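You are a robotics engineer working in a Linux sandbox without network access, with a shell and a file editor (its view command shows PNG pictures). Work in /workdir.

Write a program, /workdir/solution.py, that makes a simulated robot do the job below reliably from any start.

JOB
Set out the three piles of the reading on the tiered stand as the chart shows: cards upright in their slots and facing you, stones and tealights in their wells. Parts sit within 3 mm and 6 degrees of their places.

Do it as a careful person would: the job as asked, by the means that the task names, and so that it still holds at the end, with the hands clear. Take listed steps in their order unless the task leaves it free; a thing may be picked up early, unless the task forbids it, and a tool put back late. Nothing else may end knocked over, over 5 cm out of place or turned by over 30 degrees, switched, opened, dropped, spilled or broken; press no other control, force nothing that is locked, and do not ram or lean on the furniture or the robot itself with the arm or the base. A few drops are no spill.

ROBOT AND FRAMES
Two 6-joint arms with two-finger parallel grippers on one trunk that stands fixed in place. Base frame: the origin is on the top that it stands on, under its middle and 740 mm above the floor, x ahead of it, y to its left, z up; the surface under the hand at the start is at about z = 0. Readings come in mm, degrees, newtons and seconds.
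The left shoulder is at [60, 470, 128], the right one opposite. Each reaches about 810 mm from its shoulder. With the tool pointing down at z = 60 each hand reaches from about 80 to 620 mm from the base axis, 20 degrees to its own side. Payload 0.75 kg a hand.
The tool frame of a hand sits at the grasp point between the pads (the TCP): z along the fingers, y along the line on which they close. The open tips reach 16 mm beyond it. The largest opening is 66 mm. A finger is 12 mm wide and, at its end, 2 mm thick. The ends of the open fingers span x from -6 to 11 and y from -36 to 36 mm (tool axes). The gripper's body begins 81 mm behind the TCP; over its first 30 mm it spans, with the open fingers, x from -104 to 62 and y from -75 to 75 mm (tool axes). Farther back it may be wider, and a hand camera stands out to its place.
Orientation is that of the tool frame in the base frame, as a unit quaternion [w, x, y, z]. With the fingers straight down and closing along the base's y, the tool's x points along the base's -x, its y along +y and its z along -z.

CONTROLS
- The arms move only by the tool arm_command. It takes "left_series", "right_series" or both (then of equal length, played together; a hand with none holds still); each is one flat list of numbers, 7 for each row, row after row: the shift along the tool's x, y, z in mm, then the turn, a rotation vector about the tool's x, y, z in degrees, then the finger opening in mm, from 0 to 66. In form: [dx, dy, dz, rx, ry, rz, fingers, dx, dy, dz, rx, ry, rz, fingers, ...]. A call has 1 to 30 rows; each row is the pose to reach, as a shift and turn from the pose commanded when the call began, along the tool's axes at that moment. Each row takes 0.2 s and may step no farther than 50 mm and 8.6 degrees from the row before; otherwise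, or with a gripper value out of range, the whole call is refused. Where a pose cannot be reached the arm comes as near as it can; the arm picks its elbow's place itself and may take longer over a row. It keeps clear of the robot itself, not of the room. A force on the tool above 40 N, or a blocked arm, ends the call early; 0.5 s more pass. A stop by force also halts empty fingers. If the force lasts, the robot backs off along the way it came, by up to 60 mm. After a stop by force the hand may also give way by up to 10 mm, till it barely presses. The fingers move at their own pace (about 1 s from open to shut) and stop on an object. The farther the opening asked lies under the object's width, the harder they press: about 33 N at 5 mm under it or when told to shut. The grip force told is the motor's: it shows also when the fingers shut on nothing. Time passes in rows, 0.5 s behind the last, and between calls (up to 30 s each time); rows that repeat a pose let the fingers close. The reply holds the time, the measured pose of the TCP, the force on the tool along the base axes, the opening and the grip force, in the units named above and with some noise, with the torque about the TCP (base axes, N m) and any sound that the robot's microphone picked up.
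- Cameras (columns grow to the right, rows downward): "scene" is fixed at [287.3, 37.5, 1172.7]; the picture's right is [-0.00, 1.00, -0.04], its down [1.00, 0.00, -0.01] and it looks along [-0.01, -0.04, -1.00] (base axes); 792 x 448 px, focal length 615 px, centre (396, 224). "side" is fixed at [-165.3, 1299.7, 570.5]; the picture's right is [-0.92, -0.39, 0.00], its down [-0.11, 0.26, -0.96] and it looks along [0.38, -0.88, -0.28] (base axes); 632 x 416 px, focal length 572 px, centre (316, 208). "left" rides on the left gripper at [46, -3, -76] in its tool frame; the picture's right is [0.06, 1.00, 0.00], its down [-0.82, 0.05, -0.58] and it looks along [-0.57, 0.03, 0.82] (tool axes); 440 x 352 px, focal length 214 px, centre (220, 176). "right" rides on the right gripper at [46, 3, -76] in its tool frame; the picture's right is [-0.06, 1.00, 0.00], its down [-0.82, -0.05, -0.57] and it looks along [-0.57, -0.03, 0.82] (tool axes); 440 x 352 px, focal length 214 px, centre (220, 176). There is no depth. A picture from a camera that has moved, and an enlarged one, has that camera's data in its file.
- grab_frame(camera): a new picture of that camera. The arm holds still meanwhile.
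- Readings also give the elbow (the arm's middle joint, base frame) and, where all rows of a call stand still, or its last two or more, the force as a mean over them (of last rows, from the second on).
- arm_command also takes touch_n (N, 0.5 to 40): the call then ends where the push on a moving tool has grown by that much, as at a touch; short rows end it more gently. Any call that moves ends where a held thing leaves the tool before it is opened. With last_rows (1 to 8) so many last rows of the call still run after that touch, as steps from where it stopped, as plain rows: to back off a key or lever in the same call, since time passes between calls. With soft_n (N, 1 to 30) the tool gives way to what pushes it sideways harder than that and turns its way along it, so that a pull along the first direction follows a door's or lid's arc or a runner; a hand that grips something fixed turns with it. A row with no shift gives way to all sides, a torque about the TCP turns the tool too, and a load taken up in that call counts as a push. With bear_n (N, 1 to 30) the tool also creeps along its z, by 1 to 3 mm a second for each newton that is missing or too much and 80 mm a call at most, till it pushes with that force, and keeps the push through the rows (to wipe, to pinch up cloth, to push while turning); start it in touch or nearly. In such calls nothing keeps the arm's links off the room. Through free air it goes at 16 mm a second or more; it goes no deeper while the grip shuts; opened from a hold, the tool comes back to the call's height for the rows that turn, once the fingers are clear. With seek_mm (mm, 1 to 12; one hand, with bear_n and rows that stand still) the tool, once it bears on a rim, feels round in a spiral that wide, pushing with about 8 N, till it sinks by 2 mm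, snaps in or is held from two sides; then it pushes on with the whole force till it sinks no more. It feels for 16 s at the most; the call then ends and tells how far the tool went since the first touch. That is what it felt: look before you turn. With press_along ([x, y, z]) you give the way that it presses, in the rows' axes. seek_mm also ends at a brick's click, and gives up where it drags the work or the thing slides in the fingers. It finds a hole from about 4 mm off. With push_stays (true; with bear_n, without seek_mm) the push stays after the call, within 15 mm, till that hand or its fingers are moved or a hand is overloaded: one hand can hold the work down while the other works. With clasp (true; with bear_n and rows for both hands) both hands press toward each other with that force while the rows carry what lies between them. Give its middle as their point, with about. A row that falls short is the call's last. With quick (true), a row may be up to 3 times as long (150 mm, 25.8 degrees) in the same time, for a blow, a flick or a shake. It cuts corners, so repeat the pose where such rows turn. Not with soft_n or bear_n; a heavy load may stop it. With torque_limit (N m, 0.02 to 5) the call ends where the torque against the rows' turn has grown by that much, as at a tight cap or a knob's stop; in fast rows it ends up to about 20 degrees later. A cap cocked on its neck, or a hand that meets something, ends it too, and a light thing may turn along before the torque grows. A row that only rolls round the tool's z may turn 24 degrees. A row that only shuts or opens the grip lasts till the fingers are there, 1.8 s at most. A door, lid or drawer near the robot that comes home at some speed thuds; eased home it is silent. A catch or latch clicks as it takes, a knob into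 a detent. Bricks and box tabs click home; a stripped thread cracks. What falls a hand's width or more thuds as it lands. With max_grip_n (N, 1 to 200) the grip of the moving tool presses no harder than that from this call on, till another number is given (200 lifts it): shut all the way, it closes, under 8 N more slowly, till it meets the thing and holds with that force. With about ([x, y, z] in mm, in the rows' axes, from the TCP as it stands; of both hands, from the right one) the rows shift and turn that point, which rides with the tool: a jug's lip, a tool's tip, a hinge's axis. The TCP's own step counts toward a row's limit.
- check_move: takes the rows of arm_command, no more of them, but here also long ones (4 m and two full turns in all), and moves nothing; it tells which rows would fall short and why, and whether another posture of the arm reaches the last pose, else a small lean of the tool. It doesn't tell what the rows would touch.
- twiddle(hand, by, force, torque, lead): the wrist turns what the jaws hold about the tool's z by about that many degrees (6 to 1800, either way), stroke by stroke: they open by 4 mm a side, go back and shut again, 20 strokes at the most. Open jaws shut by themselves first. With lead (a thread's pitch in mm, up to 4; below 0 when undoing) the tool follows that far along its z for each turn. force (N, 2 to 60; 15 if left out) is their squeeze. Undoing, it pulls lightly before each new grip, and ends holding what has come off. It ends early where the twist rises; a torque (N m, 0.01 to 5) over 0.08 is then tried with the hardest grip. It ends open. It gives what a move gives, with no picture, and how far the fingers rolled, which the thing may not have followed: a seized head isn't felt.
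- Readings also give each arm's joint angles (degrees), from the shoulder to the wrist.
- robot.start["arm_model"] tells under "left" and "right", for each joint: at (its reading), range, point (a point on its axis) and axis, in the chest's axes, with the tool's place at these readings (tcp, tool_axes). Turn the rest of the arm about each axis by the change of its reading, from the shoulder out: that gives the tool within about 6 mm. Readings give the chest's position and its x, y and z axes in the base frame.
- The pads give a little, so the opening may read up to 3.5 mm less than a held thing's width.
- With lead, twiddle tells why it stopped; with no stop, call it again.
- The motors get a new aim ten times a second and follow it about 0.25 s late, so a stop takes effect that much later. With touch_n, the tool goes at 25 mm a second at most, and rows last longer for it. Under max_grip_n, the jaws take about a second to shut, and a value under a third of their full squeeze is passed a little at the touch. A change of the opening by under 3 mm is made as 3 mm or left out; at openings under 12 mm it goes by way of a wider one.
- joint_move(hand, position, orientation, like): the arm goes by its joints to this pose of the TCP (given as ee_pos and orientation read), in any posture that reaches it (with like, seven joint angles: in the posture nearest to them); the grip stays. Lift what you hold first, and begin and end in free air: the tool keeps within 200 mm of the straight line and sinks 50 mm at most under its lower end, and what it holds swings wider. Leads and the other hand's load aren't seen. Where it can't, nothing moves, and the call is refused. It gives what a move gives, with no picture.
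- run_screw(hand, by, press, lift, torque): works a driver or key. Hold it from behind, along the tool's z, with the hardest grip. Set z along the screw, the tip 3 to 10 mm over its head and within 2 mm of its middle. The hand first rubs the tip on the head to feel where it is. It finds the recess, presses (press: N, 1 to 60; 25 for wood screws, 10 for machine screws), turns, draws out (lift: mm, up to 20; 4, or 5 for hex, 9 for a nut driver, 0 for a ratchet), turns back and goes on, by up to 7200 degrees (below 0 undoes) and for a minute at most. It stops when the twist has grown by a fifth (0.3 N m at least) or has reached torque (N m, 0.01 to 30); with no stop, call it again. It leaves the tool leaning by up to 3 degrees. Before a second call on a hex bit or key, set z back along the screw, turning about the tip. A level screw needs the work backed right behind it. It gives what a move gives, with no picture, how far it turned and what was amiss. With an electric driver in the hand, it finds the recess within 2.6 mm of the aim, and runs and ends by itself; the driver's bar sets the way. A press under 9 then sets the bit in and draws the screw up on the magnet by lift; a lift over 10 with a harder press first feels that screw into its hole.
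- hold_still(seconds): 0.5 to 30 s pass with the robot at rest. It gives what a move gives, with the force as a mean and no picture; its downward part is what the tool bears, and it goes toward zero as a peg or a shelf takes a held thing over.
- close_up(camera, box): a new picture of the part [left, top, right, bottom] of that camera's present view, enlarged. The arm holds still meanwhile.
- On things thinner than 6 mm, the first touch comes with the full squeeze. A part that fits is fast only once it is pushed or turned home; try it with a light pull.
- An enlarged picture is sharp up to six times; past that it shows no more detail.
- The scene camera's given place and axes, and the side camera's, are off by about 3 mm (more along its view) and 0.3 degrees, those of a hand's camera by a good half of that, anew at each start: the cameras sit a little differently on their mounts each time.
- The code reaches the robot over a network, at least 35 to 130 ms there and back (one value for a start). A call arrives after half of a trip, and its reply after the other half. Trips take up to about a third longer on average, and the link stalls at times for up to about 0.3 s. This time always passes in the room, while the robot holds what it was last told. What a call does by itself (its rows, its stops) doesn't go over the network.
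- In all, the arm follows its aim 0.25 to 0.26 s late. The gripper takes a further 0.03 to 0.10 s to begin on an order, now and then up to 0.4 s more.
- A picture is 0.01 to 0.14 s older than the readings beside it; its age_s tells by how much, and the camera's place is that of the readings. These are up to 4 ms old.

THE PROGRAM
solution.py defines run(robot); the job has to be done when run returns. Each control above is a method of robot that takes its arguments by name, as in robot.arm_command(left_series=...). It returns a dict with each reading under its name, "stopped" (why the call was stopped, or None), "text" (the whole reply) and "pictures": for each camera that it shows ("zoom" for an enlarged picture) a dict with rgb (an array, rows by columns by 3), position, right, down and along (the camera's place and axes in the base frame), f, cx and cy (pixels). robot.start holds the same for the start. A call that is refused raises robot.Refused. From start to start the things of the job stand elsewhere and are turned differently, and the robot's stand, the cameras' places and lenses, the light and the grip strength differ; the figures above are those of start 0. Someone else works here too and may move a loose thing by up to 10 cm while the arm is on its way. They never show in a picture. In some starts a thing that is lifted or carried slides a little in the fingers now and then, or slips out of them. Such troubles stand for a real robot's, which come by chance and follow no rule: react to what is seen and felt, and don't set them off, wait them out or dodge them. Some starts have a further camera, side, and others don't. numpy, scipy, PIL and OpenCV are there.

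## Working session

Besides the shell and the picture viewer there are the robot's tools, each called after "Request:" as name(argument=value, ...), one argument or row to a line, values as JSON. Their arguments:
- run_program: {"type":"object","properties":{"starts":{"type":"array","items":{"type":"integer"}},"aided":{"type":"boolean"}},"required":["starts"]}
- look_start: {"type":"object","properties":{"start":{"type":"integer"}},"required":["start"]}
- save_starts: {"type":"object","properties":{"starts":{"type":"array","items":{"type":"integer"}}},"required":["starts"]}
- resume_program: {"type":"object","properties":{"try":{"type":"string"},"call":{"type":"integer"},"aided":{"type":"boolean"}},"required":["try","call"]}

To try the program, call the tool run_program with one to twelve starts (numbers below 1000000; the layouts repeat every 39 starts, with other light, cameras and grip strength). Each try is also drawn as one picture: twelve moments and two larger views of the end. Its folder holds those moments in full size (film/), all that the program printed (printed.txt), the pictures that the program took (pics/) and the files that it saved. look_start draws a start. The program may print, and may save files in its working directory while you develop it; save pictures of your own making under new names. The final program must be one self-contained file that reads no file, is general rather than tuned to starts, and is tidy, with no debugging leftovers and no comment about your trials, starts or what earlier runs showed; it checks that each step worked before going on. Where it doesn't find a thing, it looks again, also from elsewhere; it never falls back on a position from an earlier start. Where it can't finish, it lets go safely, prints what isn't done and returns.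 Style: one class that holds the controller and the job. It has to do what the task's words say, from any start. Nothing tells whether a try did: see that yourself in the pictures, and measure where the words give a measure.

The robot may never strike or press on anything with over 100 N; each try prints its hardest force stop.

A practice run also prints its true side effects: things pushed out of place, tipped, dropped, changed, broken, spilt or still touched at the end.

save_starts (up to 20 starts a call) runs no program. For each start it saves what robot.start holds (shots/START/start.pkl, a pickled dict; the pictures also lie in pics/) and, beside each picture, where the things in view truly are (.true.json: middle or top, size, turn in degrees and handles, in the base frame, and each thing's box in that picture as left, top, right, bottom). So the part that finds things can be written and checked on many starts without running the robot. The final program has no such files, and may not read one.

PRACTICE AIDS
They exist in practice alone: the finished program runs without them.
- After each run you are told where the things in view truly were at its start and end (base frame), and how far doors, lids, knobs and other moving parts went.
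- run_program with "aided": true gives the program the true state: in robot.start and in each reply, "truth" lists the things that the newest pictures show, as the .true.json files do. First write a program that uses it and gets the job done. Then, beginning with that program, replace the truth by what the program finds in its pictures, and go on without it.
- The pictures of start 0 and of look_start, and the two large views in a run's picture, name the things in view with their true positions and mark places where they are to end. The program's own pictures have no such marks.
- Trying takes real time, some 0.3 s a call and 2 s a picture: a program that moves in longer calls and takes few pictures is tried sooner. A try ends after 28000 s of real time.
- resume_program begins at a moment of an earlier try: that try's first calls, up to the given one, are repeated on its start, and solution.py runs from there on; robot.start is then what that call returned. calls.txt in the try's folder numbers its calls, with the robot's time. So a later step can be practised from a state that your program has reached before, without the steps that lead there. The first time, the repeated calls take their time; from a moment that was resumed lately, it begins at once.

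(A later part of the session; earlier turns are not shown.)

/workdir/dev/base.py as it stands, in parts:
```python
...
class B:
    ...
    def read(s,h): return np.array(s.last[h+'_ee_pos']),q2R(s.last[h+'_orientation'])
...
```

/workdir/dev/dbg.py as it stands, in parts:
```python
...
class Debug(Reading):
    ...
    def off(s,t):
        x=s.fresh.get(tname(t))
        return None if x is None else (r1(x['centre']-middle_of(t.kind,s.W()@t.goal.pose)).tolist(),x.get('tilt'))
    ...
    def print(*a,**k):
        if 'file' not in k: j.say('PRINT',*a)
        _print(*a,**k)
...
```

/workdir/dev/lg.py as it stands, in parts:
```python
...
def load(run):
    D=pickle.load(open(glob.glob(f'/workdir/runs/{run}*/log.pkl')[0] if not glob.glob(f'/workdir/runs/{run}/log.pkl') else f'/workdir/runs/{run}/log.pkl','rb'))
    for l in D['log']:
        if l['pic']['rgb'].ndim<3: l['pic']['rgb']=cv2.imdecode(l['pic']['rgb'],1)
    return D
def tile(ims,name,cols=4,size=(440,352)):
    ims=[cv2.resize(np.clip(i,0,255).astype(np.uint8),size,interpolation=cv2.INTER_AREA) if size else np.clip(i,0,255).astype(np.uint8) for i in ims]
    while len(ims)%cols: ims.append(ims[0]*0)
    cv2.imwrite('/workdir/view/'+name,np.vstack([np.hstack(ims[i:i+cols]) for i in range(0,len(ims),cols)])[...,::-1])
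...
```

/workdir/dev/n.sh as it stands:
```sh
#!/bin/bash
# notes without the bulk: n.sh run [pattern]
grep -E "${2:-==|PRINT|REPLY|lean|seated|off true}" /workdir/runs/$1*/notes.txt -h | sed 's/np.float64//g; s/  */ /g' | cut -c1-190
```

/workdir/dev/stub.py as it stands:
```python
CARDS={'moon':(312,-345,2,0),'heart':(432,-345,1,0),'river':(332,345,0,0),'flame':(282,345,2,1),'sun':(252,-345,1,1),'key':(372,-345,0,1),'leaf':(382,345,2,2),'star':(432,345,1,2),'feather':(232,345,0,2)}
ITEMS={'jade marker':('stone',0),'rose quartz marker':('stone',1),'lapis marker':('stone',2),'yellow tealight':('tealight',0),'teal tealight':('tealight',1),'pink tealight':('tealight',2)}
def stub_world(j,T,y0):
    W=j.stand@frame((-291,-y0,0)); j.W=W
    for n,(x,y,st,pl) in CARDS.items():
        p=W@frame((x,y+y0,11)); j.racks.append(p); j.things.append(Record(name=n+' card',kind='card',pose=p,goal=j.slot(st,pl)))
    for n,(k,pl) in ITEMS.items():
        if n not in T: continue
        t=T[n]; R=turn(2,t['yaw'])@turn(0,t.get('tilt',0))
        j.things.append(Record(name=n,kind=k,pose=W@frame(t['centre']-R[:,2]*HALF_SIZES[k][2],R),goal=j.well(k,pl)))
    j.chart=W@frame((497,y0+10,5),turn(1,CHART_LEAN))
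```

```bash
cd /workdir && ls runs | tail -12; dev/n.sh 022_start12 '==|PRINT|REPLY|toss' | cut -c1-170
```

```text
021_start8
021_start9
022_start11
022_start12
022_start14
022_start15
022_start16
022_start17
022_start19
022_start2
022_start25
022_start26
[78 t=151 p36] == plan rose quartz marker left 0.0 goal z [-0.0, -0.0, -1.0] at [169.6 237.2 30. ] off [-54.3 207.6 -10. ]
[104 t=189 p42] == DONE rose quartz marker [ 0.5 -0.6 -0.6] true ([-0.3, -1.2, 0.0], 0)
[109 t=202 p44] == plan teal tealight right 1.1 goal z [0.01, -0.38, -0.92] at [ 302.6 -254.4 16.5] off [ 78.8 -226.4 -13. ]
[135 t=239 p50] == DONE teal tealight [ 0.6 -2.6 -1.2] true ([-0.3, -0.9, 0.5], 0)
[140 t=251 p52] == plan yellow tealight left 0.2 goal z [-0.07, 0.11, -0.99] at [321.8 235.9 16.5] off [ 97.7 146.4 -13. ]
[164 t=282 p58] == DONE yellow tealight [0.3 0.2 2.1] true ([0.7, -0.2, 0.5], 0)
[169 t=291 p60] == plan jade marker right 12.1 ('stop', array([ 128.4, -152.2, 14.5]), array([0., 1., 0.])) z [-0.07, 0.25, -0.97] at [ 326.4 -456.1 14.5] off [ 102.4 -60
[197 t=338 p66] == plan jade marker right 2.9 goal z [-0.01, -0.71, -0.71] at [ 131. -130.5 14.5] off [ -93. -278.2 -25.5]
[226 t=386 p72] == DONE jade marker [ 1.1 0.2 -0.7] true ([0.7, 0.0, 0.0], 0)
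[230 t=394 p74] == plan lapis marker left 0.6 goal z [0.26, 0.0, -0.97] at [436.8 25.5 30. ] off [213.1 113.8 -10. ]
[262 t=455 p80] == DONE lapis marker [ 1.6 -1. -1.6] true ([0.7, -0.4, 0.0], 0)
[266 t=465 p82] == plan pink tealight right 0.1 goal z [-0.0, 0.0, -1.0] at [440.3 -77.1 16.5] off [216.6 68.8 -13. ]
[300 t=508 p88] == DONE pink tealight [0.8 0.5 0.5] true ([0.8, 0.7, 0.5], 0)
[300 t=508 p88] == plan moon card right 3.3 goal z [-0.0, 0.77, -0.64] at [ 310.6 -348.4 81.9] off [ -59.1 -465.1 -56.1]
[331 t=553 p93] toss 12.0 tip -2.4 w 18.0 lean 0.5 true ([0.0, 0.1, 0.0], 0)
[333 t=555 p94] == DONE moon card [0.8 0.9 0.1] true ([0.0, 0.1, 0.0], 0)
[333 t=555 p94] == plan leaf card left 3.1 goal z [-0.0, -0.77, -0.64] at [381.9 344.5 82.2] off [ 12.6 464.1 -55.8]
[367 t=607 p99] toss 12.0 tip -1.8 w 18.0 lean 0.3 true ([0.1, 1.7, 0.0], 0)
[369 t=609 p100] == DONE leaf card [0.6 1.3 0.2] true ([0.1, 1.7, 0.0], 0)
[369 t=609 p100] == plan heart card right 2.2 goal z [-0.0, 0.64, -0.77] at [ 429.5 -348.8 81.8] off [ 101.9 -465.6 -31.2]
[402 t=659 p105] toss 12.0 tip -3.2 w 17.8 lean 0.3 true ([0.1, 0.7, 0.0], 0)
[404 t=661 p106] == DONE heart card [ 0.8 2.1 -0.3] true ([0.1, 0.7, 0.0], 0)
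[404 t=661 p106] == plan star card left 2.0 goal z [0.0, -0.64, -0.77] at [432.3 344.5 82.1] off [105. 463.6 -30.9]
[467 t=742 p114] toss 12.0 tip -3.3 w 18.0 lean 0.3 true ([0.1, 0.4, 0.0], 0)
[469 t=744 p115] == DONE star card [ 0.5 -0.2 -0.3] true ([0.1, 0.4, 0.0], 0)
[469 t=744 p115] == plan feather card left 1.4 goal z [0.0, -0.5, -0.87] at [230.7 343.5 81.8] off [-54.7 462.4 -6.2]
[504 t=794 p120] toss 12.0 tip -2.2 w 18.0 lean -0.7 true ([-0.9, 0.6, 0.0], 1)
[506 t=796 p121] == plan feather card right 0.1 goal z [0.01, 0.0, -1.0] at [ 284.9 -119.2 88. ] off [-0.4 -0.2 0. ]
[552 t=861 p127] toss 12.0 tip -2.8 w 18.0 lean 0.3 true ([0.1, 1.3, 0.0], 0)
[554 t=863 p128] == DONE feather card [0.6 1.5 0.4] true ([0.1, 1.3, 0.0], 0)
[554 t=863 p128] == plan flame card left 1.0 goal z [0.0, -0.5, -0.87] at [282.2 344.7 82. ] off [-87.3 346.5 -55.9]
[592 t=918 p133] toss 12.0 tip -2.2 w 18.0 lean 0.1 true ([-0.8, 0.8, 0.0], 0)
[594 t=920 p134] == DONE flame card [ 0.1 -1. -0.8] true ([-0.8, 0.8, 0.0], 0)
[594 t=920 p134] == plan sun card right 0.5 goal z [0.01, 0.34, -0.94] at [ 251.3 -348.3 81.7] off [ -76. -347. -31.2]
[630 t=973 p139] toss 12.0 tip -3.3 w 18.0 lean 0.2 true ([0.3, -1.0, 0.0], 0)
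[632 t=976 p140] == DONE sun card [ 0.8 -0. 0.2] true ([0.3, -1.0, 0.0], 0)
[632 t=976 p140] == plan key card right 0.2 goal z [0.01, 0.17, -0.98] at [ 370.4 -348.6 81.5] off [ 85.1 -347.3 -6.4]
[661 t=1023 p145] toss 12.0 tip -3.3 w 18.0 lean -2.7 true ([-2.7, -1.1, 0.0], 3)
[663 t=1025 p146] == plan key card left 0.5 goal z [0.05, -0.17, -0.98] at [283.1 -1.1 88.2] off [-2.2 0.2 0.2]
[716 t=1095 p153] toss 12.0 tip -2.6 w 18.0 lean -3.9 true ([-4.8, 1.3, 0.0], 4)
[718 t=1097 p154] == plan key card left 0.6 goal z [0.06, -0.17, -0.98] at [281.5 -4.2 87.3] off [-3.9 -3.4 -0.7]
[774 t=1170 p161] toss 12.0 tip -3.6 w 18.0 lean -1.1 true ([-1.8, -0.7, 0.0], 1)
[776 t=1173 p162] == plan key card left 0.2 goal z [0.02, -0.17, -0.98] at [284.6 -5.3 86.9] off [-0.8 -4.6 -1. ]
[808 t=1222 p167] toss 12.0 tip -3.9 w 17.8 lean -2.4 true ([-2.8, 0.4, 0.0], 3)
[810 t=1224 p168] == plan key card left 0.4 goal z [0.04, -0.17, -0.98] at [283.1 -4.7 87.2] off [-2.2 -3.9 -0.8]
[844 t=1275 p173] toss 12.0 tip -1.6 w 18.0 lean 0.5 true ([0.2, 0.5, 0.0], 0)
[846 t=1277 p174] == plan key card right 0.1 goal z [-0.0, 0.17, -0.98] at [286.5 -3.6 87.2] off [ 1.1 -2.7 -0.8]
[881 t=1329 p179] toss 12.0 tip -2.8 w 18.0 lean 0.3 true ([0.3, 0.4, 0.0], 0)
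[883 t=1331 p180] == plan river card left 0.0 goal z [0.0, 0.0, -1.0] at [331.7 344.5 82.2] off [ 46.2 228.3 -5.8]
[920 t=1382 p185] toss 12.0 tip -3.5 w 18.0 lean 0.4 true ([-0.7, 0.7, 0.1], 0)
[922 t=1384 p186] == DONE river card [-0.1 -2. -1.1] true ([-0.7, 0.7, 0.1], 0)
[929 t=1403 p189] == DONE rose quartz marker [ 0.6 -0.4 0.5] true ([0.1, -1.4, 0.1], 0)
[934 t=1417 p191] == NO PLAN teal tealight [ 0.7 -3.4 1. ] true ([0.1, -0.5, 0.6], 0)
[934 t=1417 p191] == DONE yellow tealight [ 1. -0.2 2.4] true ([1.2, -0.5, 0.6], 0)
[939 t=1431 p193] == DONE jade marker [ 1.3 0.5 -1.4] true ([0.3, -0.4, 0.1], 0)
[944 t=1444 p195] == DONE lapis marker [ 1.1 -1.4 -0.4] true ([1.0, -0.4, 0.1], 0)
[944 t=1444 p195] == DONE pink tealight [ 1.8 -0. 0.3] true ([-0.0, 0.5, 0.5], 0)
[947 t=1452 p196] == DONE moon card [ 0.5 -0.4 0.3] true ([-0.4, -0.5, 0.0], 0)
[950 t=1458 p197] == NO PLAN leaf card [ 5.6 0.2 -0.5] true ([5.3, 1.5, 0.0], 5)
[953 t=1465 p198] == DONE heart card [ 0.6 0.8 -0. ] true ([-0.5, 0.5, 0.0], 0)
[956 t=1472 p199] == DONE star card [ 0.4 -1.5 -0.4] true ([-0.7, 0.5, 0.0], 0)
[958 t=1474 p200] == DONE feather card [ 0.3 -0.9 -0.7] true ([-0.7, 0.6, 0.0], 0)
[961 t=1482 p201] == DONE flame card [0.8 0.4 0.3] true ([-0.6, 0.5, 0.0], 0)
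[963 t=1484 p202] == DONE sun card [ 0.7 -1.8 0.3] true ([-0.6, -1.5, 0.0], 0)
[969 t=1610 p203] == DONE river card [0.6 1. 0. ] true ([-0.5, 0.6, 0.1], 0)
[969 t=1610 p203] == plan teal tealight left 4.1 goal z [0.1, 0.06, -0.99] at [224.1 -31.2 30.4] off [ 0.7 -3.4 1. ]
[996 t=1655 p210] == plan teal tealight left 4.2 goal z [0.09, -0.07, -0.99] at [224.5 -31.9 30.5] off [ 1. -4. 1.]
[1025 t=1715 p217] == NO PLAN teal tealight [ 1.2 -3.6 -1. ] true ([0.1, -1.5, 0.6], 0)
[1025 t=1715 p217] == DONE key card [1.1 1.1 0.2] true ([-0.6, -0.4, 0.0], 0)
[1025 t=1715 p217] == plan leaf card right 0.8 goal z [-0.08, 0.17, -0.98] at [ 374.7 -118.8 137.5] off [ 5.6 0.2 -0.5]
[1057 t=1759 p222] toss 12.0 tip -4.3 w 18.0 lean 0.1 true ([-0.6, -0.2, 0.0], 0)
[1059 t=1761 p223] == DONE leaf card [0.2 0.5 0.4] true ([-0.6, -0.2, 0.0], 0)
[1066 t=1778 p226] == DONE rose quartz marker [0.7 0.1 0.2] true ([0.1, -1.3, 0.1], 0)
[1066 t=1778 p226] == NO PLAN yellow tealight [ 0.8 -0.1 3.3] true ([1.2, -0.4, 0.6], 0)
[1070 t=1787 p228] == DONE jade marker [ 1.4 0.5 -1.5] true ([0.3, -0.3, 0.1], 0)
[1075 t=1800 p230] == DONE lapis marker [ 1. -1.8 0.2] true ([1.0, -0.3, 0.1], 0)
[1075 t=1800 p230] == DONE pink tealight [ 2.1 -0.3 0.7] true ([-0.0, 0.6, 0.5], 0)
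[1078 t=1808 p231] == DONE moon card [ 0.5 -0.2 0.3] true ([-0.5, -0.5, 0.0], 0)
[1080 t=1810 p232] == DONE heart card [ 0.6 0.6 -0. ] true ([-0.5, 0.5, 0.0], 0)
[1083 t=1817 p233] == DONE star card [ 0.5 -1.6 -0.5] true ([-0.7, -0.5, 0.0], 0)
[1085 t=1819 p234] == DONE feather card [ 0.4 -1. -0.7] true ([-0.7, 0.6, 0.0], 0)
[1088 t=1827 p235] == DONE flame card [0.3 0.5 0.2] true ([-0.6, 0.5, 0.0], 0)
[1090 t=1828 p236] == DONE sun card [ 0.7 -1.6 0.2] true ([-0.6, -1.5, 0.0], 0)
[1092 t=1830 p237] == DONE key card [ 0.3 -0.7 -0.2] true ([-0.6, -0.4, 0.0], 0)
[1094 t=1832 p238] == DONE river card [0.7 0.8 0. ] true ([-0.5, 0.6, 0.1], 0)
[1102 t=1992 p239] == DONE leaf card [-0.1 -1.2 -0.1] true ([-0.7, -0.5, 0.0], 0)
[1102 t=1992 p239] == plan yellow tealight left 2.1 goal z [0.16, 0.18, -0.97] at [224.3 90. 32.7] off [ 0.8 -0.1 3.3]
[1131 t=2034 p246] == DONE yellow tealight [0.3 1.4 2.5] true ([-0.8, 0.6, 0.6], 0)
[1131 t=2034 p246] == NO PLAN teal tealight [ 1.2 -3.6 -1. ] true ([0.1, -1.4, 0.6], 0)
[1138 t=2056 p249] == DONE rose quartz marker [ 0.7 -0.9 0.3] true ([0.1, -1.3, 0.1], 0)
[1142 t=2064 p251] == DONE jade marker [1.2 0.1 0.1] true ([1.3, -0.3, 0.1], 0)
[1147 t=2078 p253] == DONE lapis marker [ 1.1 -1.6 0.3] true ([0.9, -0.3, 0.1], 0)
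[1147 t=2078 p253] == DONE pink tealight [ 2. -0. 0.8] true ([-0.1, 0.6, 0.5], 0)
[1147 t=2078 p253] == DONE yellow tealight [ 0. -0.4 2.2] true ([-0.8, 0.6, 0.6], 0)
[1150 t=2086 p254] == DONE moon card [ 0.9 -0.4 0.4] true ([-0.5, -0.6, 0.0], 0)
[1152 t=2087 p255] == DONE heart card [0.9 0.3 0.1] true ([-0.5, 0.5, 0.0], 0)
[1155 t=2094 p256] == DONE star card [ 0.1 -1.5 -0.5] true ([-0.8, -0.5, 0.0], 0)
[1157 t=2096 p257] == DONE feather card [ 0. -1.1 -0.9] true ([-0.8, 0.6, 0.0], 0)
```

```bash
cd /workdir && for s in 2 14 16 19 26; do echo "--- $s"; dev/n.sh 022_start$s/ '==|PRINT|REPLY' 2>/dev/null | head -0; grep -E '==|PRINT|REPLY' runs/022_start$s/notes.txt | sed 's/np.float64//g; s/  */ /g' | grep -vE 'DONE' | awk '{print}' | sed -E 's/ z \[[^]]*\] at \[[^]]*\]//' | awk -F'off ' '{ if ($0 ~ /== plan/) { split($2,a,/[][ ]+/); n=0; big=0; for(i in a){ if(a[i]+0>20||a[i]+0<-20) big=1}; if(!big) print } else print }' | cut -c1-130; done
```

```text
--- 2
[428 t=653 p99] == plan heart card left 0.1 goal off [-1.8 1.2 -0.9]
[560 t=831 p120] == plan feather card right 0.1 goal off [-1.3 0.1 -0.1]
[633 t=937 p132] == plan flame card left 1.0 goal off [-1.6 -0.4 -0.6]
[705 t=1046 p144] == plan sun card right 0.8 goal off [-4.3 1.5 -0.3]
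[778 t=1147 p157] == plan key card right 0.2 goal off [-1.4 0.8 -0.6]
[874 t=1266 p172] == plan river card left 0.1 goal off [-2.1 -1.5 -1.4]
[920 t=1322 p180] == plan river card left 0.1 goal off [-2.4 0.5 -1.3]
[988 t=1398 p192] == plan river card left 0.1 goal off [-2.7 -1.4 -1.7]
[1073 t=1550 p215] == NO PLAN leaf card [ 4. 2.4 -0.3] true ([3.3, 2.2, -0.1], 5)
[1093 t=1671 p222] == plan leaf card right 0.7 goal off [ 4. 2.4 -0.3]
[1133 t=1735 p231] == NO PLAN yellow tealight [-0.6 -2.3 3. ] true ([-2.2, -0.9, 0.6], 0)
[1183 t=1937 p250] == plan yellow tealight left 2.1 goal off [-0.6 -2.3 3. ]
[1260 t=2099 p276] PRINT The reading is set out.
--- 14
[339 t=538 p94] == plan moon card left 0.1 goal off [-1.7 0.4 -0.5]
[423 t=648 p107] == plan leaf card right 0.2 goal off [-1.6 -0.5 -0.3]
[541 t=813 p126] == plan star card right 0.2 goal off [-2. 0.2 -0.4]
[641 t=966 p144] == plan flame card left 1.0 goal off [-0.8 -0.2 0.5]
[806 t=1228 p177] == NO PLAN pink tealight [0.1 1.4 3.3] true ([0.1, 0.8, 0.6], 0)
[837 t=1400 p188] == plan pink tealight right 1.8 goal off [0.1 1.4 3.3]
[862 t=1439 p194] == plan pink tealight right 1.6 goal off [0.2 1.2 3.4]
[888 t=1471 p200] == plan pink tealight right 1.6 goal off [0.7 1.2 3.4]
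[915 t=1504 p206] == plan pink tealight right 1.8 goal off [0.2 0.9 3.2]
[941 t=1536 p212] == plan pink tealight right 1.6 goal off [0.4 1.3 3.5]
[969 t=1570 p218] == plan pink tealight right 1.6 goal off [0.3 0.8 3.4]
[1034 t=1691 p240] == plan pink tealight right 2.4 goal off [-0.1 1.9 2.7]
[1060 t=1731 p246] == plan pink tealight right 0.9 goal off [-1.9 -0.8 6.8]
[1093 t=1789 p255] == NO PLAN teal tealight [ 0.2 -2.4 3.9] true ([0.2, 0.6, 0.6], 0)
[1107 t=1823 p261] == NO PLAN pink tealight [0.3 1.6 2.7] true ([1.1, 0.6, 0.6], 0)
[1130 t=1865 p270] == plan pink tealight right 2.3 goal off [0.3 1.6 2.7]
[1157 t=1906 p276] == plan pink tealight right 2.1 goal off [-0. 1.2 2.8]
[1179 t=1936 p282] == plan teal tealight right 1.2 goal off [ 0.2 -2.4 3.9]
[1206 t=1976 p288] == plan teal tealight left 2.5 goal off [1.9 1.3 2. ]
--- 16
[354 t=598 p103] == plan moon card left 0.1 goal off [-1.3 0.5 0.2]
[444 t=721 p117] == plan leaf card right 0.2 goal off [-1.1 -1.1 0. ]
[474 t=767 p123] == plan leaf card right 0.2 goal off [-0.9 0.1 0.2]
[605 t=967 p147] == plan feather card right 0.1 goal off [-0.3 -1.3 0. ]
[673 t=1072 p159] == plan flame card left 1.0 goal off [-0.3 -0.4 -0.2]
[776 t=1231 p177] == plan key card left 0.2 goal off [-0.4 0.2 -0.3]
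[828 t=1299 p184] == plan key card left 0.4 goal off [-1.4 -1. -0.3]
[895 t=1383 p192] == plan key card left 0.3 goal off [-0.5 -1.5 -0.2]
[955 t=1461 p200] == plan key card left 0.2 goal off [ 0.3 -1.5 -0.4]
[1015 t=1538 p209] == plan key card left 0.2 goal off [ 0.3 -2.3 -0.4]
[1127 t=1686 p224] == plan river card left 0.0 goal off [ 1.4 -3.6 0.2]
[1186 t=1755 p233] == plan river card left 0.1 goal off [ 2.4 -2.8 0.3]
[1267 t=2025 p258] == plan key card left 0.4 goal off [-1.1 -2.9 -0.3]
--- 19
[357 t=557 p91] == plan moon card left 0.1 goal off [-1.9 1.3 -0.6]
[713 t=1042 p146] == plan key card left 0.2 goal off [-1.1 -0.3 -0.4]
[833 t=1191 p162] == plan river card left 0.2 goal off [-2.1 -0.4 0.1]
[876 t=1253 p171] == NO PLAN yellow tealight [ 0.3 -1.2 3.3] true ([0.9, -0.8, 0.4], 0)
[876 t=1253 p171] == NO PLAN teal tealight [0.2 1.6 2.7] true ([-0.1, 1.2, 0.6], 0)
[918 t=1455 p186] == plan teal tealight left 1.7 goal off [0.2 1.6 2.7]
[948 t=1503 p193] == plan yellow tealight left 1.3 goal off [ 0.3 -1.2 3.3]
[997 t=1600 p208] == NO PLAN yellow tealight [-0.5 -1.6 3.4] true ([0.0, -0.8, 0.4], 0)
[1020 t=1644 p217] == plan yellow tealight left 1.6 goal off [-0.5 -1.6 3.4]
[1068 t=1742 p232] == NO PLAN yellow tealight [-0.2 -2.3 3.2] true ([-0.0, -0.8, 0.4], 0)
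[1091 t=1785 p241] == plan yellow tealight left 1.6 goal off [-0.2 -2.3 3.2]
[1141 t=1886 p256] == NO PLAN lapis marker [ 1. -3.1 -0.2] true ([0.9, -0.6, 0.2], 0)
[1141 t=1886 p256] == NO PLAN yellow tealight [-0.1 -2. 3.2] true ([-0.0, -0.7, 0.4], 0)
[1165 t=1932 p265] PRINT Not done: the yellow tealight of pile 1, the blue stone of pile 3
--- 26
[99 t=171 p38] == plan rose quartz marker right 2.1 goal off [ 1.3 -5.4 -1.3]
[193 t=306 p63] PRINT the yellow tealight of pile 1 has been moved
[235 t=372 p79] == plan yellow tealight right 6.4 goal off [ 0.7 -5.6 -1. ]
[263 t=410 p85] == NO PLAN yellow tealight [ 0. -0.6 -3.7] true ([-0.3, 0.4, 0.5], 0)
[297 t=456 p93] == plan lapis marker right 1.9 goal off [ 1.4 -2.5 -1.3]
[326 t=490 p99] == plan lapis marker right 2.2 goal off [ 0.3 -2. -1.1]
[652 t=912 p155] == plan feather card right 0.0 goal off [2.7 1.8 2.5]
[852 t=1188 p187] == plan river card left 0.1 goal off [-0.2 -3.9 -1.2]
[887 t=1238 p193] == plan river card left 0.1 goal off [-0.3 -4.9 -1.6]
[922 t=1287 p199] == plan river card left 0.1 goal off [-0.3 -4.4 -1.7]
[957 t=1337 p205] == plan river card left 0.1 goal off [-0.2 -3.8 -1.6]
[1008 t=1402 p213] == plan river card left 0.1 goal off [-0.5 -4.2 -1.6]
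[1084 t=1515 p225] == plan sun card right 0.1 goal off [-0.5 -0. -0.4]
[1159 t=1627 p240] == NO PLAN rose quartz marker [-0.1 -2.9 -0.9] true ([-0.9, 1.1, 0.0], 0)
[1169 t=1655 p244] == NO PLAN lapis marker [-0.2 -2.5 0.1] true ([-0.9, 1.1, 0.2], 0)
[1188 t=1776 p251] == NO PLAN sun card [-0.1 -2.9 -0.7] true ([-0.6, 0.1, 0.0], 0)
[1192 t=1838 p252] == NO PLAN key card [-0.1 -4.6 -0.8] true ([-0.6, -0.9, 0.0], 0)
[1192 t=1838 p252] == plan rose quartz marker right 2.8 goal off [-0.1 -2.9 -0.9]
[1242 t=1901 p261] == NO PLAN rose quartz marker [-0.1 -3.7 -4.2] true ([0.1, -0.9, 0.0], 0)
[1242 t=1901 p261] == plan lapis marker right 3.8 goal off [-0.2 -2.5 0.1]
[1270 t=1938 p268] == plan lapis marker right 5.2 goal off [ 0.2 -5. 2.3]
[1311 t=1983 p276] == plan lapis marker right 5.5 goal off [ 0.8 -6.1 2.9]
[1339 t=2015 p283] == NO PLAN yellow tealight [ 0. -0.6 -3.7] true ([0.1, -0.1, 0.5], 0)
[1339 t=2015 p283] == plan river card left 0.1 goal off [-0.1 -4.6 -1.4]
[1411 t=2100 p292] == plan river card left 0.1 goal off [ 0. -4.5 -1.3]
```

```bash
cd /workdir && grep -E 'scene|== |PRINT|fit part|steady' runs/022_start26/notes.txt | sed 's/np.float64//g; s/  */ /g' | cut -c1-150 | sed -n 1,100p
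```

```text
[10 t=12 p1] scene 434 0.83 [-0.18, -0.16, -0.02]
[12 t=17 p2] steady left 428 0.89 [-8.8 -0.8 10.2 -1.6 -0.5 1.7]
[14 t=21 p3] steady left 211 0.91 [-1.5 -1.6 -0.5 -0.3 -0.1 -0.2]
[17 t=29 p4] steady left 181 0.89 [-0. 1. 2.1 -0. 0.2 0.3]
[19 t=32 p5] steady left 341 0.88 [ 0.7 0.8 0.1 0.2 -0. 0.1]
[22 t=40 p6] steady left 215 0.86 [ 2.8 -0.4 -1.2 -0.1 -0.3 -0.6]
[24 t=45 p7] steady left 132 0.73 [-0.6 0.6 -1.7 -0.2 0.2 0.2]
[26 t=49 p8] steady left 337 0.91 [ 0.6 -0.6 0.9 0.1 0.1 0.1]
[28 t=53 p9] steady left 134 0.83 [-0.9 0.9 -2.4 -0.1 -0. 0.1]
[45 t=74 p21] steady right 134 0.92 [-13.2 13.8 4.8 2.4 1.8 -0.5]
[47 t=78 p22] steady right 180 0.77 [ 4.1 1.6 -2.3 -1.1 -0.8 -0.9]
[50 t=86 p23] steady right 136 0.89 [-0.8 -3.8 -1.5 -0.8 -0.2 -0.1]
[52 t=88 p24] steady right 404 0.78 [ 1.7 -0.1 0.7 0.3 -0.1 -0.5]
[55 t=97 p25] steady right 129 0.8 [ 0.9 -1.5 -2.3 -0.4 -0.2 -0.3]
[57 t=102 p26] steady right 49 0.79 [1.7 2.5 0.1 0.4 0.4 0.3]
[59 t=106 p27] steady right 329 0.9 [-3.1 1.4 3.9 0.8 0.5 0.3]
[61 t=110 p28] steady right 35 0.88 [ 0.8 -1.7 0.3 -0.4 0.2 -0.3]
[69 t=128 p32] fit part rose quartz marker left 120 1.0 err [ 1.6 0.6 -1.2] tilt 0.3/0
[69 t=128 p32] == plan rose quartz marker left 0.0 goal z [0.04, -0.12, -0.99] at [208.5 122.6 30. ] off [-20.4 194.8 -10. ]
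[77 t=140 p34] scene 413 0.84 [0.0, 0.29, 0.01]
[79 t=143 p35] steady left 66 0.82 [-0.9 0.5 -0.6 0.2 0.1 -0.2]
[81 t=144 p36] steady left 56 0.64 [-1.6 0.3 -0.4 0.2 0.2 -0.1]
[97 t=168 p37] steady right 18 0.3 [-0.1 -0.2 -1. 0.1 0.1 -0.2]
[99 t=171 p38] steady right 22 0.25 [-0.7 0.1 -2.2 -0.1 -0. 0.1]
[99 t=171 p38] fit part rose quartz marker right 95 0.98 err [ 1.7 -4.1 -1.3] tilt 2.0/0
[99 t=171 p38] == plan rose quartz marker right 2.1 goal z [-0.03, 0.01, -1.0] at [230.3 -77.3 38.7] off [ 1.3 -5.4 -1.3]
[107 t=181 p40] scene 243 0.84 [0.02, -0.33, -0.02]
[109 t=186 p41] steady right 37 0.77 [ 1.3 1.7 -0.6 -0.2 0.2 -0.2]
[111 t=188 p42] steady right 33 0.55 [ 1.5 2.4 -0.2 -0.1 0.2 -0.2]
[124 t=203 p43] steady right 28 0.5 [-0. 0.4 -0.5 -0.2 0. -0.1]
[126 t=208 p44] steady right 32 0.36 [ 0.5 0.5 -3.2 -0.1 -0.2 0. ]
[126 t=208 p44] fit part rose quartz marker right 97 1.0 err [ 0.1 -3. -1.6] tilt 3.1/0
[126 t=208 p44] == DONE rose quartz marker [-0.2 -1.7 -1.6] true ([-0.3, 1.3, 0.0], 0)
[130 t=216 p46] fit part jade marker right 95 0.79 err [ 2.9 -0.5 0.3] tilt 3.2/0
[130 t=216 p46] fit part teal tealight right 120 1.0 err [ 4.1 -0. -1.2] tilt 1.2/0
[130 t=216 p46] == plan teal tealight right 0.1 goal z [-0.0, -0.0, -1.0] at [ 248. -340.5 16.5] off [ 19.4 -210.1 -13. ]
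[138 t=229 p48] scene 429 0.86 [-0.0, 0.09, 0.01]
[140 t=231 p49] steady right 72 0.78 [ 1.9 1.6 -1.2 -0.1 0.2 -0.2]
[142 t=233 p50] steady right 63 0.76 [ 1.9 2.3 -1. 0. 0.2 -0.1]
[154 t=246 p51] steady right 24 0.6 [ 0.4 0.2 -0.5 -0.2 0.2 -0.2]
[156 t=249 p52] steady right 23 0.61 [ 2.4 2.5 -0.9 -0.5 0.1 0.1]
[156 t=249 p52] fit part teal tealight right 120 1.0 err [ 0.9 -0.5 -1.7] tilt 0.6/0
[156 t=249 p52] == DONE teal tealight [ 0.6 0.3 -1.2] true ([-0.3, 0.8, 0.5], 0)
[160 t=255 p54] fit part jade marker right 90 0.75 err [ 2.5 -1.2 -1.8] tilt 4.5/0
[160 t=255 p54] == plan jade marker right 0.0 goal z [0.0, -0.0, -1.0] at [ 307.1 -330.2 30. ] off [ 77.3 -376.1 -10. ]
[168 t=266 p56] scene 395 0.8 [0.01, 0.05, 0.01]
[170 t=271 p57] steady right 28 0.88 [-1.1 2.5 -0.1 -0.1 -0.1 -0.2]
[172 t=273 p58] steady right 22 0.92 [-1.2 2.4 0. -0.2 -0.1 -0.3]
[185 t=295 p59] steady left 30 0.86 [-0. -0.1 -0.1 0.1 0.1 -0. ]
[187 t=297 p60] steady left 35 0.74 [-0.2 -0.2 -1. -0. 0.1 -0.1]
[187 t=297 p60] fit part jade marker left 97 1.0 err [ 0.4 0.4 -0.7] tilt 1.2/0
[187 t=297 p60] == DONE jade marker [ 0.1 -0.6 -0.7] true ([-0.3, -1.0, -0.0], 0)
[191 t=303 p62] fit part yellow tealight left 120 1.0 err [ 0.7 -0.1 1. ] tilt 0.5/0
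[191 t=303 p62] == plan yellow tealight left 0.2 goal z [-0.07, 0.11, -0.99] at [328.5 133. 16.5] off [ 99.1 145.1 -13. ]
[193 t=306 p63] PRINT the yellow tealight of pile 1 has been moved
[210 t=326 p73] fit part yellow tealight right 119 0.99 err [ 0.8 -3.8 -3.7] tilt 1.4/0
[210 t=326 p73] == plan yellow tealight left 0.0 goal z [-0.0, 0.0, -1.0] at [239.6 127.8 16.5] off [ 10.2 139.8 -13. ]
[218 t=345 p75] scene 369 0.81 [-0.01, 0.6, 0.04]
[220 t=348 p76] steady left 79 0.74 [-0.3 0.3 -0.9 0.2 -0.3 0.1]
[222 t=350 p77] steady left 81 0.71 [-0.4 0.8 -0.3 0.2 -0.3 0.1]
[233 t=369 p78] steady right 22 0.45 [-0.5 0.1 -0.5 0.1 0.1 -0.1]
[235 t=372 p79] steady right 17 0.44 [-0.8 0.1 -0.8 -0.1 -0.1 0. ]
[235 t=372 p79] fit part yellow tealight right 120 1.0 err [ 0.9 -4. -1.5] tilt 1.5/0
[235 t=372 p79] == plan yellow tealight right 6.4 goal z [-0.03, 0.0, -1.0] at [230. -17.2 28.5] off [ 0.7 -5.6 -1. ]
[245 t=383 p81] scene 170 0.78 [0.02, -0.45, -0.0]
[247 t=387 p82] steady right 17 0.89 [ 1.8 1.8 -1. -0.2 0.1 0. ]
[249 t=389 p83] steady right 20 0.83 [ 1.9 2. -1. -0.2 0.1 -0.1]
[261 t=404 p84] steady right 35 0.66 [-2.3 1.2 1.6 -0. -0.2 -0.1]
[263 t=410 p85] steady right 13 0.57 [-0.3 0.2 -0.3 -0.1 -0.1 0.2]
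[263 t=410 p85] fit part yellow tealight right 120 1.0 err [ 0.3 -0.9 -4.2] tilt 1.9/0
[263 t=410 p85] == NO PLAN yellow tealight [ 0. -0.6 -3.7] true ([-0.3, 0.4, 0.5], 0)
[267 t=419 p87] fit part lapis marker right 79 0.66 err [ 2.8 -2.2 -1. ] tilt 1.2/0
[267 t=419 p87] == plan lapis marker right 0.1 goal z [0.09, 0.09, -0.99] at [450.8 -79.4 30. ] off [222.7 111.2 -10. ]
[277 t=431 p89] scene 380 0.82 [-0.02, 0.3, 0.03]
[279 t=435 p90] steady right 80 0.6 [ 2. 1.5 -1.2 0.1 0.4 -0.1]
[281 t=437 p91] steady right 59 0.57 [ 2.3 0.6 -1.4 -0. 0.2 0. ]
[295 t=453 p92] steady right 22 0.42 [ 1.2 -0.6 0.1 0.1 0.1 -0.2]
[297 t=456 p93] steady right 18 0.6 [ 1.4 0.8 -3.3 -0.1 -0.1 -0. ]
[297 t=456 p93] fit part lapis marker right 81 0.84 err [ 0.8 -3.3 -1.3] tilt 0.8/0
[297 t=456 p93] == plan lapis marker right 1.9 goal z [-0.01, -0.0, -1.0] at [ 229.5 -192.5 38.7] off [ 1.4 -2.5 -1.3]
[304 t=466 p95] scene 270 0.79 [-0.04, -0.22, -0.01]
[306 t=469 p96] steady right 71 0.85 [ 1.3 0.8 -1.5 0. 0.3 -0.2]
[308 t=471 p97] steady right 44 0.81 [ 1.8 0.9 -1.3 0. 0.2 -0.2]
[324 t=487 p98] steady right 28 0.48 [ 0.3 -0.5 -0.5 -0.1 0.2 0. ]
[326 t=490 p99] steady right 18 0.36 [ 0.3 0.6 -0.4 -0.1 -0. 0.1]
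[326 t=490 p99] fit part lapis marker right 93 0.95 err [ 0.6 -3.2 -1.2] tilt 6.5/0
[326 t=490 p99] == plan lapis marker right 2.2 goal z [0.02, 0.01, -1.0] at [ 228.4 -192.4 38.8] off [ 0.3 -2. -1.1]
[334 t=502 p101] scene 283 0.81 [-0.02, -0.2, 0.01]
[336 t=506 p102] steady right 78 0.64 [ 1.6 1.3 -1.7 0.1 0.4 0.1]
[338 t=507 p103] steady right 39 0.38 [ 1.6 0.6 -2.2 0.4 0.2 0.2]
[354 t=525 p104] steady right 19 0.35 [ 0.7 -0. -1.4 0.1 0. -0.2]
[356 t=528 p105] steady right 23 0.3 [ 1.4 0.2 -2.7 -0. -0. 0.1]
[356 t=528 p105] fit part lapis marker right 96 0.98 err [ 1.5 -3.2 -1.2] tilt 0.8/0
[356 t=528 p105] == DONE lapis marker [ 1.2 -2. -1.1] true ([-0.3, 1.2, 0.1], 0)
[360 t=537 p107] fit part pink tealight right 120 1.0 err [2.3 0.4 1.6] tilt 22.6/22
[360 t=537 p107] == plan pink tealight right 0.3 goal z [-0.26, 0.01, -0.97] at [ 468.6 -259.6 15.6] off [240.9 -11.3 -13.9]
[368 t=548 p109] scene 363 0.78 [-0.01, 0.45, 0.02]
[370 t=553 p110] steady right 87 0.63 [ 1.1 -0.2 -3.3 0.3 0.1 -0. ]
[372 t=554 p111] steady right 53 0.67 [ 2.7 0.9 -1.8 0.2 0.2 -0.3]
[386 t=570 p112] steady right 39 0.65 [1.5 1.1 0.4 0.2 0.3 0. ]
```

```bash
cd /workdir && grep -E 'steady' runs/022_start17/notes.txt | head -16 | cut -c1-100;  grep -nE '== plan (leaf|moon)' runs/022_start17/notes.txt | cut -c1-100; sed 's/np.float64//g; s/  */ /g' runs/022_start17/notes.txt | awk '/== plan moon/{f=1} f' | cut -c1-170 | head -70
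```

```text
[12 t=18 p2]    steady left 407 0.84 [ 1.5  4.   7.2 -0.5  2.2  2.7]
[14 t=22 p3]    steady left 454 0.87 [ 0.1  0.4  0.7 -0.3  0.4  0.4]
[17 t=30 p4]    steady left 184 0.86 [-1.8 -0.6  2.3  0.1  0.1  0.3]
[19 t=32 p5]    steady left 414 0.85 [ 0.5 -0.8 -0.3  0.  -0.2  0. ]
[22 t=41 p6]    steady left 303 0.88 [ 1.2 -0.5  0.3 -0.2 -0.1  0. ]
[24 t=46 p7]    steady left 166 0.86 [ 0.   0.6 -1.3 -0.1  0.2  0.1]
[26 t=50 p8]    steady left 262 0.84 [ 1.5  1.   1.6  0.2 -0.2 -0.1]
[28 t=54 p9]    steady left 159 0.85 [ 1.3 -0.  -1.7 -0.1 -0.2 -0.2]
[45 t=75 p21]    steady right 259 0.85 [-8.8 11.9  8.4  1.8  0.2 -0.1]
[47 t=80 p22]    steady right 124 0.93 [ 8.5  6.8 -3.3 -0.1 -1.7 -1.1]
[50 t=88 p23]    steady right 132 0.82 [ 2.6 -5.1 -2.6 -0.8 -0.5 -0.4]
[52 t=90 p24]    steady right 370 0.88 [-0.9  1.3  0.8  0.1 -0.2 -0.3]
[55 t=99 p25]    steady right 256 0.82 [-2.5  0.3  0.2  0.1  0.4  0.1]
[57 t=104 p26]    steady right 223 0.84 [ 2.4  0.6 -0.6 -0.  -0.2 -0.2]
[59 t=107 p27]    steady right 297 0.88 [-0.7  0.9  0.6  0.4  0.1  0.1]
[61 t=111 p28]    steady right 183 0.84 [-0.6  1.1 -0.1  0.2  0.1  0. ]
152:[264 t=425 p80] == plan moon card right 3.2 goal z [0.0, 0.77, -0.64] at [ 312.9 -344.5   82.1] 
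171:[304 t=475 p87] == plan leaf card left 3.0 goal z [-0.0, -0.77, -0.64] at [384.  353.8  82. ] of
249:[642 t=823 p123] == plan leaf card left 3.1 goal z [0.01, -0.77, -0.64] at [384.9 353.2  82.7] o
330:[990 t=1186 p160] == plan leaf card left 3.0 goal z [-0.01, -0.77, -0.64] at [386.  353.5  82.6]
408:[1323 t=1537 p196] == plan leaf card left 3.0 goal z [-0.0, -0.77, -0.64] at [385.2 354.9  82.6]
[264 t=425 p80] == plan moon card right 3.2 goal z [0.0, 0.77, -0.64] at [ 312.9 -344.5 82.1] off [ -60.6 -463.7 -55.9]
[266 t=428 p81] fit card moon card right 299 0.84 err [-0.1 -0.5 0.4] tilt 0.2/0
[266 t=428 p81] fit card moon card right 295 0.83 err [ 0. -0.5 0.2] tilt 0.2/0
[270 t=438 p81] shut 0.0 32.1 idle 25.3
[273 t=442 p82] scene 432 0.94 [0.03, 0.19, -0.01]
[276 t=450 p83] fit card moon card left 342 0.91 err [-0.3 1.8 -0.4] tilt 4.0/4
[276 t=450 p83] gauged foot-goal [-3.2 -5.2 34.8 -3.3 2.3] sq 31.6
[278 t=451 p84] fit card moon card left 335 0.89 err [-0.5 1.5 -0.9] tilt 2.0/2
[278 t=451 p84] gauged foot-goal [ 2. -3.1 23.1 -0.4 2. ] sq 31.6
[280 t=452 p85] fit card moon card left 343 0.91 err [-0.1 1.3 -0.1] tilt 2.2/2
[280 t=452 p85] gauged foot-goal [ 1.2 -3.1 23. -0.3 2.2] sq 31.9
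[295 t=468 p85] seated 21.5/-0.2 14.0/-4.2 10.5/-4.1 8.9/-2.3 6.1/-1.8 7.2/2.2 3.2/1.9 0.4/2.9 0.4/6.7 [-1.8 -0. 0.4 0.8 3.2] pad 5.2
[302 t=473 p86] fit card moon card left 299 0.85 err [-1. 1.4 -0.3] tilt 0.1/0
[302 t=473 p86] fit card moon card left 297 0.85 err [-0.6 1. -0.7] tilt 0.2/0
[302 t=473 p86] toss 12.0 tip -2.9 w 17.8 lean -0.2 true ([-1.1, -1.2, 0.0], 0)
[304 t=475 p87] fit card moon card left 314 0.88 err [-1. 1.5 -0.3] tilt 0.1/0
[304 t=475 p87] fit card moon card left 304 0.85 err [-0.6 1. -0.6] tilt 0.2/0
[304 t=475 p87] off true ([-1.1, -1.2, 0.0], 0)
[304 t=475 p87] == DONE moon card [-1.7 -0.2 -0.6] true ([-1.1, -1.2, 0.0], 0)
[304 t=475 p87] == plan leaf card left 3.0 goal z [-0.0, -0.77, -0.64] at [384. 353.8 82. ] off [ 11.1 470.5 -56.1]
[307 t=483 p88] fit card leaf card left 221 0.89 err [-0.9 7.4 -1.2] tilt 0.4/0
[307 t=483 p88] fit card leaf card left 212 0.87 err [-1.3 7.3 -0.4] tilt 0.2/0
[311 t=494 p88] shut 0.0 30.3 idle 24.9
[314 t=497 p89] scene 395 0.93 [-0.01, 0.2, 0.0]
[317 t=506 p90] fit card leaf card right 331 0.93 err [ 0.8 8. -0.2] tilt 1.5/2
[317 t=506 p90] gauged foot-goal [ 0.9 2.4 41.8 -0.1 1.5] sq 30.4
[319 t=508 p91] fit card leaf card right 332 0.93 err [0.7 8.1 0.3] tilt 2.0/2
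[319 t=508 p91] gauged foot-goal [ 1.3 0.9 24.3 0.2 2. ] sq 30.9
[330 t=518 p92] fit card leaf card right 328 0.92 err [0.8 7.5 0.4] tilt 1.9/2
[330 t=518 p92] gauged foot-goal [-0.5 0.1 24.5 0. 1.9] sq 31.2
[344 t=531 p93] fit card leaf card right 330 0.92 err [0.3 7.2 0.6] tilt 2.2/2
[344 t=531 p93] gauged foot-goal [ 0.7 -0.1 24.6 0.1 2.2] sq 30.8
[356 t=542 p94] fit card leaf card right 334 0.94 err [0.6 7.9 0.6] tilt 1.8/2
[356 t=542 p94] gauged foot-goal [-0.6 2.1 23.6 0.4 1.8] sq 30.7
[368 t=553 p95] fit card leaf card right 337 0.94 err [ 0. 8.1 -0.1] tilt 1.7/2
[368 t=553 p95] gauged foot-goal [-0.1 4.1 25. 0.3 1.7] sq 30.9
[382 t=566 p96] fit card leaf card right 333 0.93 err [-0.1 7.5 0. ] tilt 1.8/2
[382 t=566 p96] gauged foot-goal [ 0.7 -2.1 24.1 -0.2 1.8] sq 30.8
[393 t=576 p97] fit card leaf card right 333 0.93 err [-0.2 7.8 -0.3] tilt 1.8/2
[393 t=576 p97] gauged foot-goal [ 2.7 2.9 27.7 -0.4 1.7] sq 30.5
[406 t=589 p98] fit card leaf card right 332 0.93 err [0.5 8.2 0.3] tilt 1.9/2
[406 t=589 p98] gauged foot-goal [-0.7 0.5 24.3 0.5 1.8] sq 30.9
[408 t=590 p99] fit card leaf card right 329 0.92 err [0.4 7.6 0. ] tilt 1.6/2
[408 t=590 p99] gauged foot-goal [-0.5 -1.5 25. 0.2 1.6] sq 30.9
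[420 t=601 p100] fit card leaf card right 335 0.94 err [0.3 7.9 0. ] tilt 1.9/2
[420 t=601 p100] gauged foot-goal [ 2.1 0.1 23. 0.4 1.8] sq 30.7
[435 t=616 p101] fit card leaf card right 330 0.92 err [0.3 8.1 0. ] tilt 1.4/2
[435 t=616 p101] gauged foot-goal [ 0.6 5. 26. 0.3 1.4] sq 31.2
[446 t=626 p102] fit card leaf card right 335 0.94 err [0.1 7.8 0.1] tilt 2.1/2
[446 t=626 p102] gauged foot-goal [ 1.6 2.2 23.2 0.6 2. ] sq 30.8
[460 t=640 p103] fit card leaf card right 330 0.93 err [0.3 7.9 0.6] tilt 2.2/2
[460 t=640 p103] gauged foot-goal [-2.9 4. 22.6 1.2 1.8] sq 31.2
[462 t=641 p104] fit card leaf card right 330 0.92 err [0. 8.1 0. ] tilt 1.8/2
[462 t=641 p104] gauged foot-goal [-3.1 2.3 24.1 0.5 1.7] sq 31.0
[472 t=654 p104] PRINT the top card of pile 3 does not go in
[475 t=655 p105] fit card leaf card right 326 0.91 err [-0. 7.4 0.5] tilt 2.2/2
[475 t=655 p105] gauged foot-goal [ 0.6 4.2 43.5 1.1 2. ] sq 31.0
[477 t=657 p106] fit card leaf card right 333 0.94 err [0.1 8.2 0.7] tilt 2.0/2
[477 t=657 p106] gauged foot-goal [-0.4 2.3 25.8 0.4 2. ] sq 31.1
[490 t=669 p107] fit card leaf card right 335 0.94 err [1. 7.9 0.2] tilt 2.0/2
[490 t=669 p107] gauged foot-goal [ 0.6 1.8 23.2 0.3 1.9] sq 31.1
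[499 t=677 p108] fit card leaf card right 329 0.92 err [0.7 7.6 0.2] tilt 2.2/2
[499 t=677 p108] gauged foot-goal [ 2.1 2.5 23.3 0.3 2.1] sq 30.1
[512 t=690 p109] fit card leaf card right 336 0.94 err [0.6 8. 0.2] tilt 1.8/2
[512 t=690 p109] gauged foot-goal [-0.5 1.9 25.2 0.3 1.7] sq 30.6
[524 t=701 p110] fit card leaf card right 330 0.93 err [-0.1 7.3 -0. ] tilt 2.2/2
[524 t=701 p110] gauged foot-goal [ 0.6 6.3 24. 1.2 1.9] sq 31.2
[526 t=702 p111] fit card leaf card right 330 0.93 err [0.5 7.6 0.6] tilt 1.8/2
[526 t=702 p111] gauged foot-goal [ 1.4 4.8 24.6 0.5 1.7] sq 31.0
[539 t=714 p112] fit card leaf card right 329 0.93 err [ 0.7 7.8 -0. ] tilt 2.0/2
```

```bash
cd /workdir && cat dev/t20.py; cat dev/t21.py; python3 - <<'E'
exec(open('dev/off.py').read())
D=load('022_start17')
ims=[t['face'] for t in D['things'] if t['kind']=='card']
print([t['name'] for t in D['things'] if t['kind']=='card'])
tile([np.clip(i*1.2,0,255) for i in ims],'m.png',9,(146,213))
for i in range(8,22): print(i,D['log'][i]['camera'],round(D['log'][i]['pic']['f']),D['log'][i]['call'])
E
```

```text
exec(open('/workdir/dev/off.py').read())
D=load(sys.argv[1])
ims=[np.clip(t['face'],0,255).astype(np.uint8) for t in D['things'] if t['kind']=='card']
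D2=load(sys.argv[2])
ims2=[np.clip(t['face'],0,255).astype(np.uint8) for t in D2['things'] if t['kind']=='card']
cv2.imwrite('/workdir/view/m.png',cv2.resize(np.vstack([np.hstack(ims),np.hstack(ims2)]),None,fx=1.5,fy=1.5)[...,::-1])
for d in (D,D2):
    print(d['stand'][:3,3],heading(d['stand']))
    seen_=set()
    for i,l in enumerate(d['log']):
        if l['chart'] is not None:
            k=tuple(np.round(l['chart'][:3,3],1))
            if k not in seen_: seen_.add(k); print(i,l['camera'],k,euler(l['chart']))
exec(open('/workdir/dev/off.py').read())
for run in sys.argv[1:]:
  for d in sorted(glob.glob(f'/workdir/runs/{run}*/log.pkl')):
    D=load(d.split('/')[-2]); L=D['log']
    idx=[i for i,l in enumerate(L) if l['camera']!='scene' and l['pic']['f']>400 and not l['things']][:6]
    views=[]
    for i in idx:
        l=L[i]; v=make_view(l['pic'],l['pose'],l['balls'].astype(float)); views.append(v)
    chart=L[idx[0]]['chart']; out=[]
    for dz in (-4,-2,0,2,4):
        t=time.time()
        f=fit_edges(views,chart_edges(),chart,(2,2,2,.3,.2,.2),(8,5,4,3),tolerance=1.2,start=nudged(chart,[0,0,dz,0,0,0]))
        p=(invert(chart)@f.pose); c=place(f.pose,(0,0,157)); e=views[0].pose[:3,3]
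        # where the ray through the middle meets the first chart plane
        a,b=place(invert(chart),e),place(invert(chart),c); x=a+(b-a)*a[0]/(a[0]-b[0])
        out.append(f'{f.share:.2f}({x[1]:.1f},{x[2]-157:.1f})')
    print(d.split('/')[-2],round(views[0].f),*out,round(time.time()-t,2))
['the low card of pile 1', 'the middle card of pile 1', 'the low card of pile 2', 'the middle card of pile 2', 'the top card of pile 2', 'the low card of pile 3', 'the middle card of pile 3', 'the top card of pile 3', 'the top card of pile 1']
8 left 214 26
9 left 214 28
10 left 214 30
11 left 811 31
12 left 784 32
13 left 871 33
14 left 836 34
15 left 941 35
16 left 887 36
17 left 214 38
18 left 855 39
19 left 801 40
20 left 277 42
21 right 214 45
```

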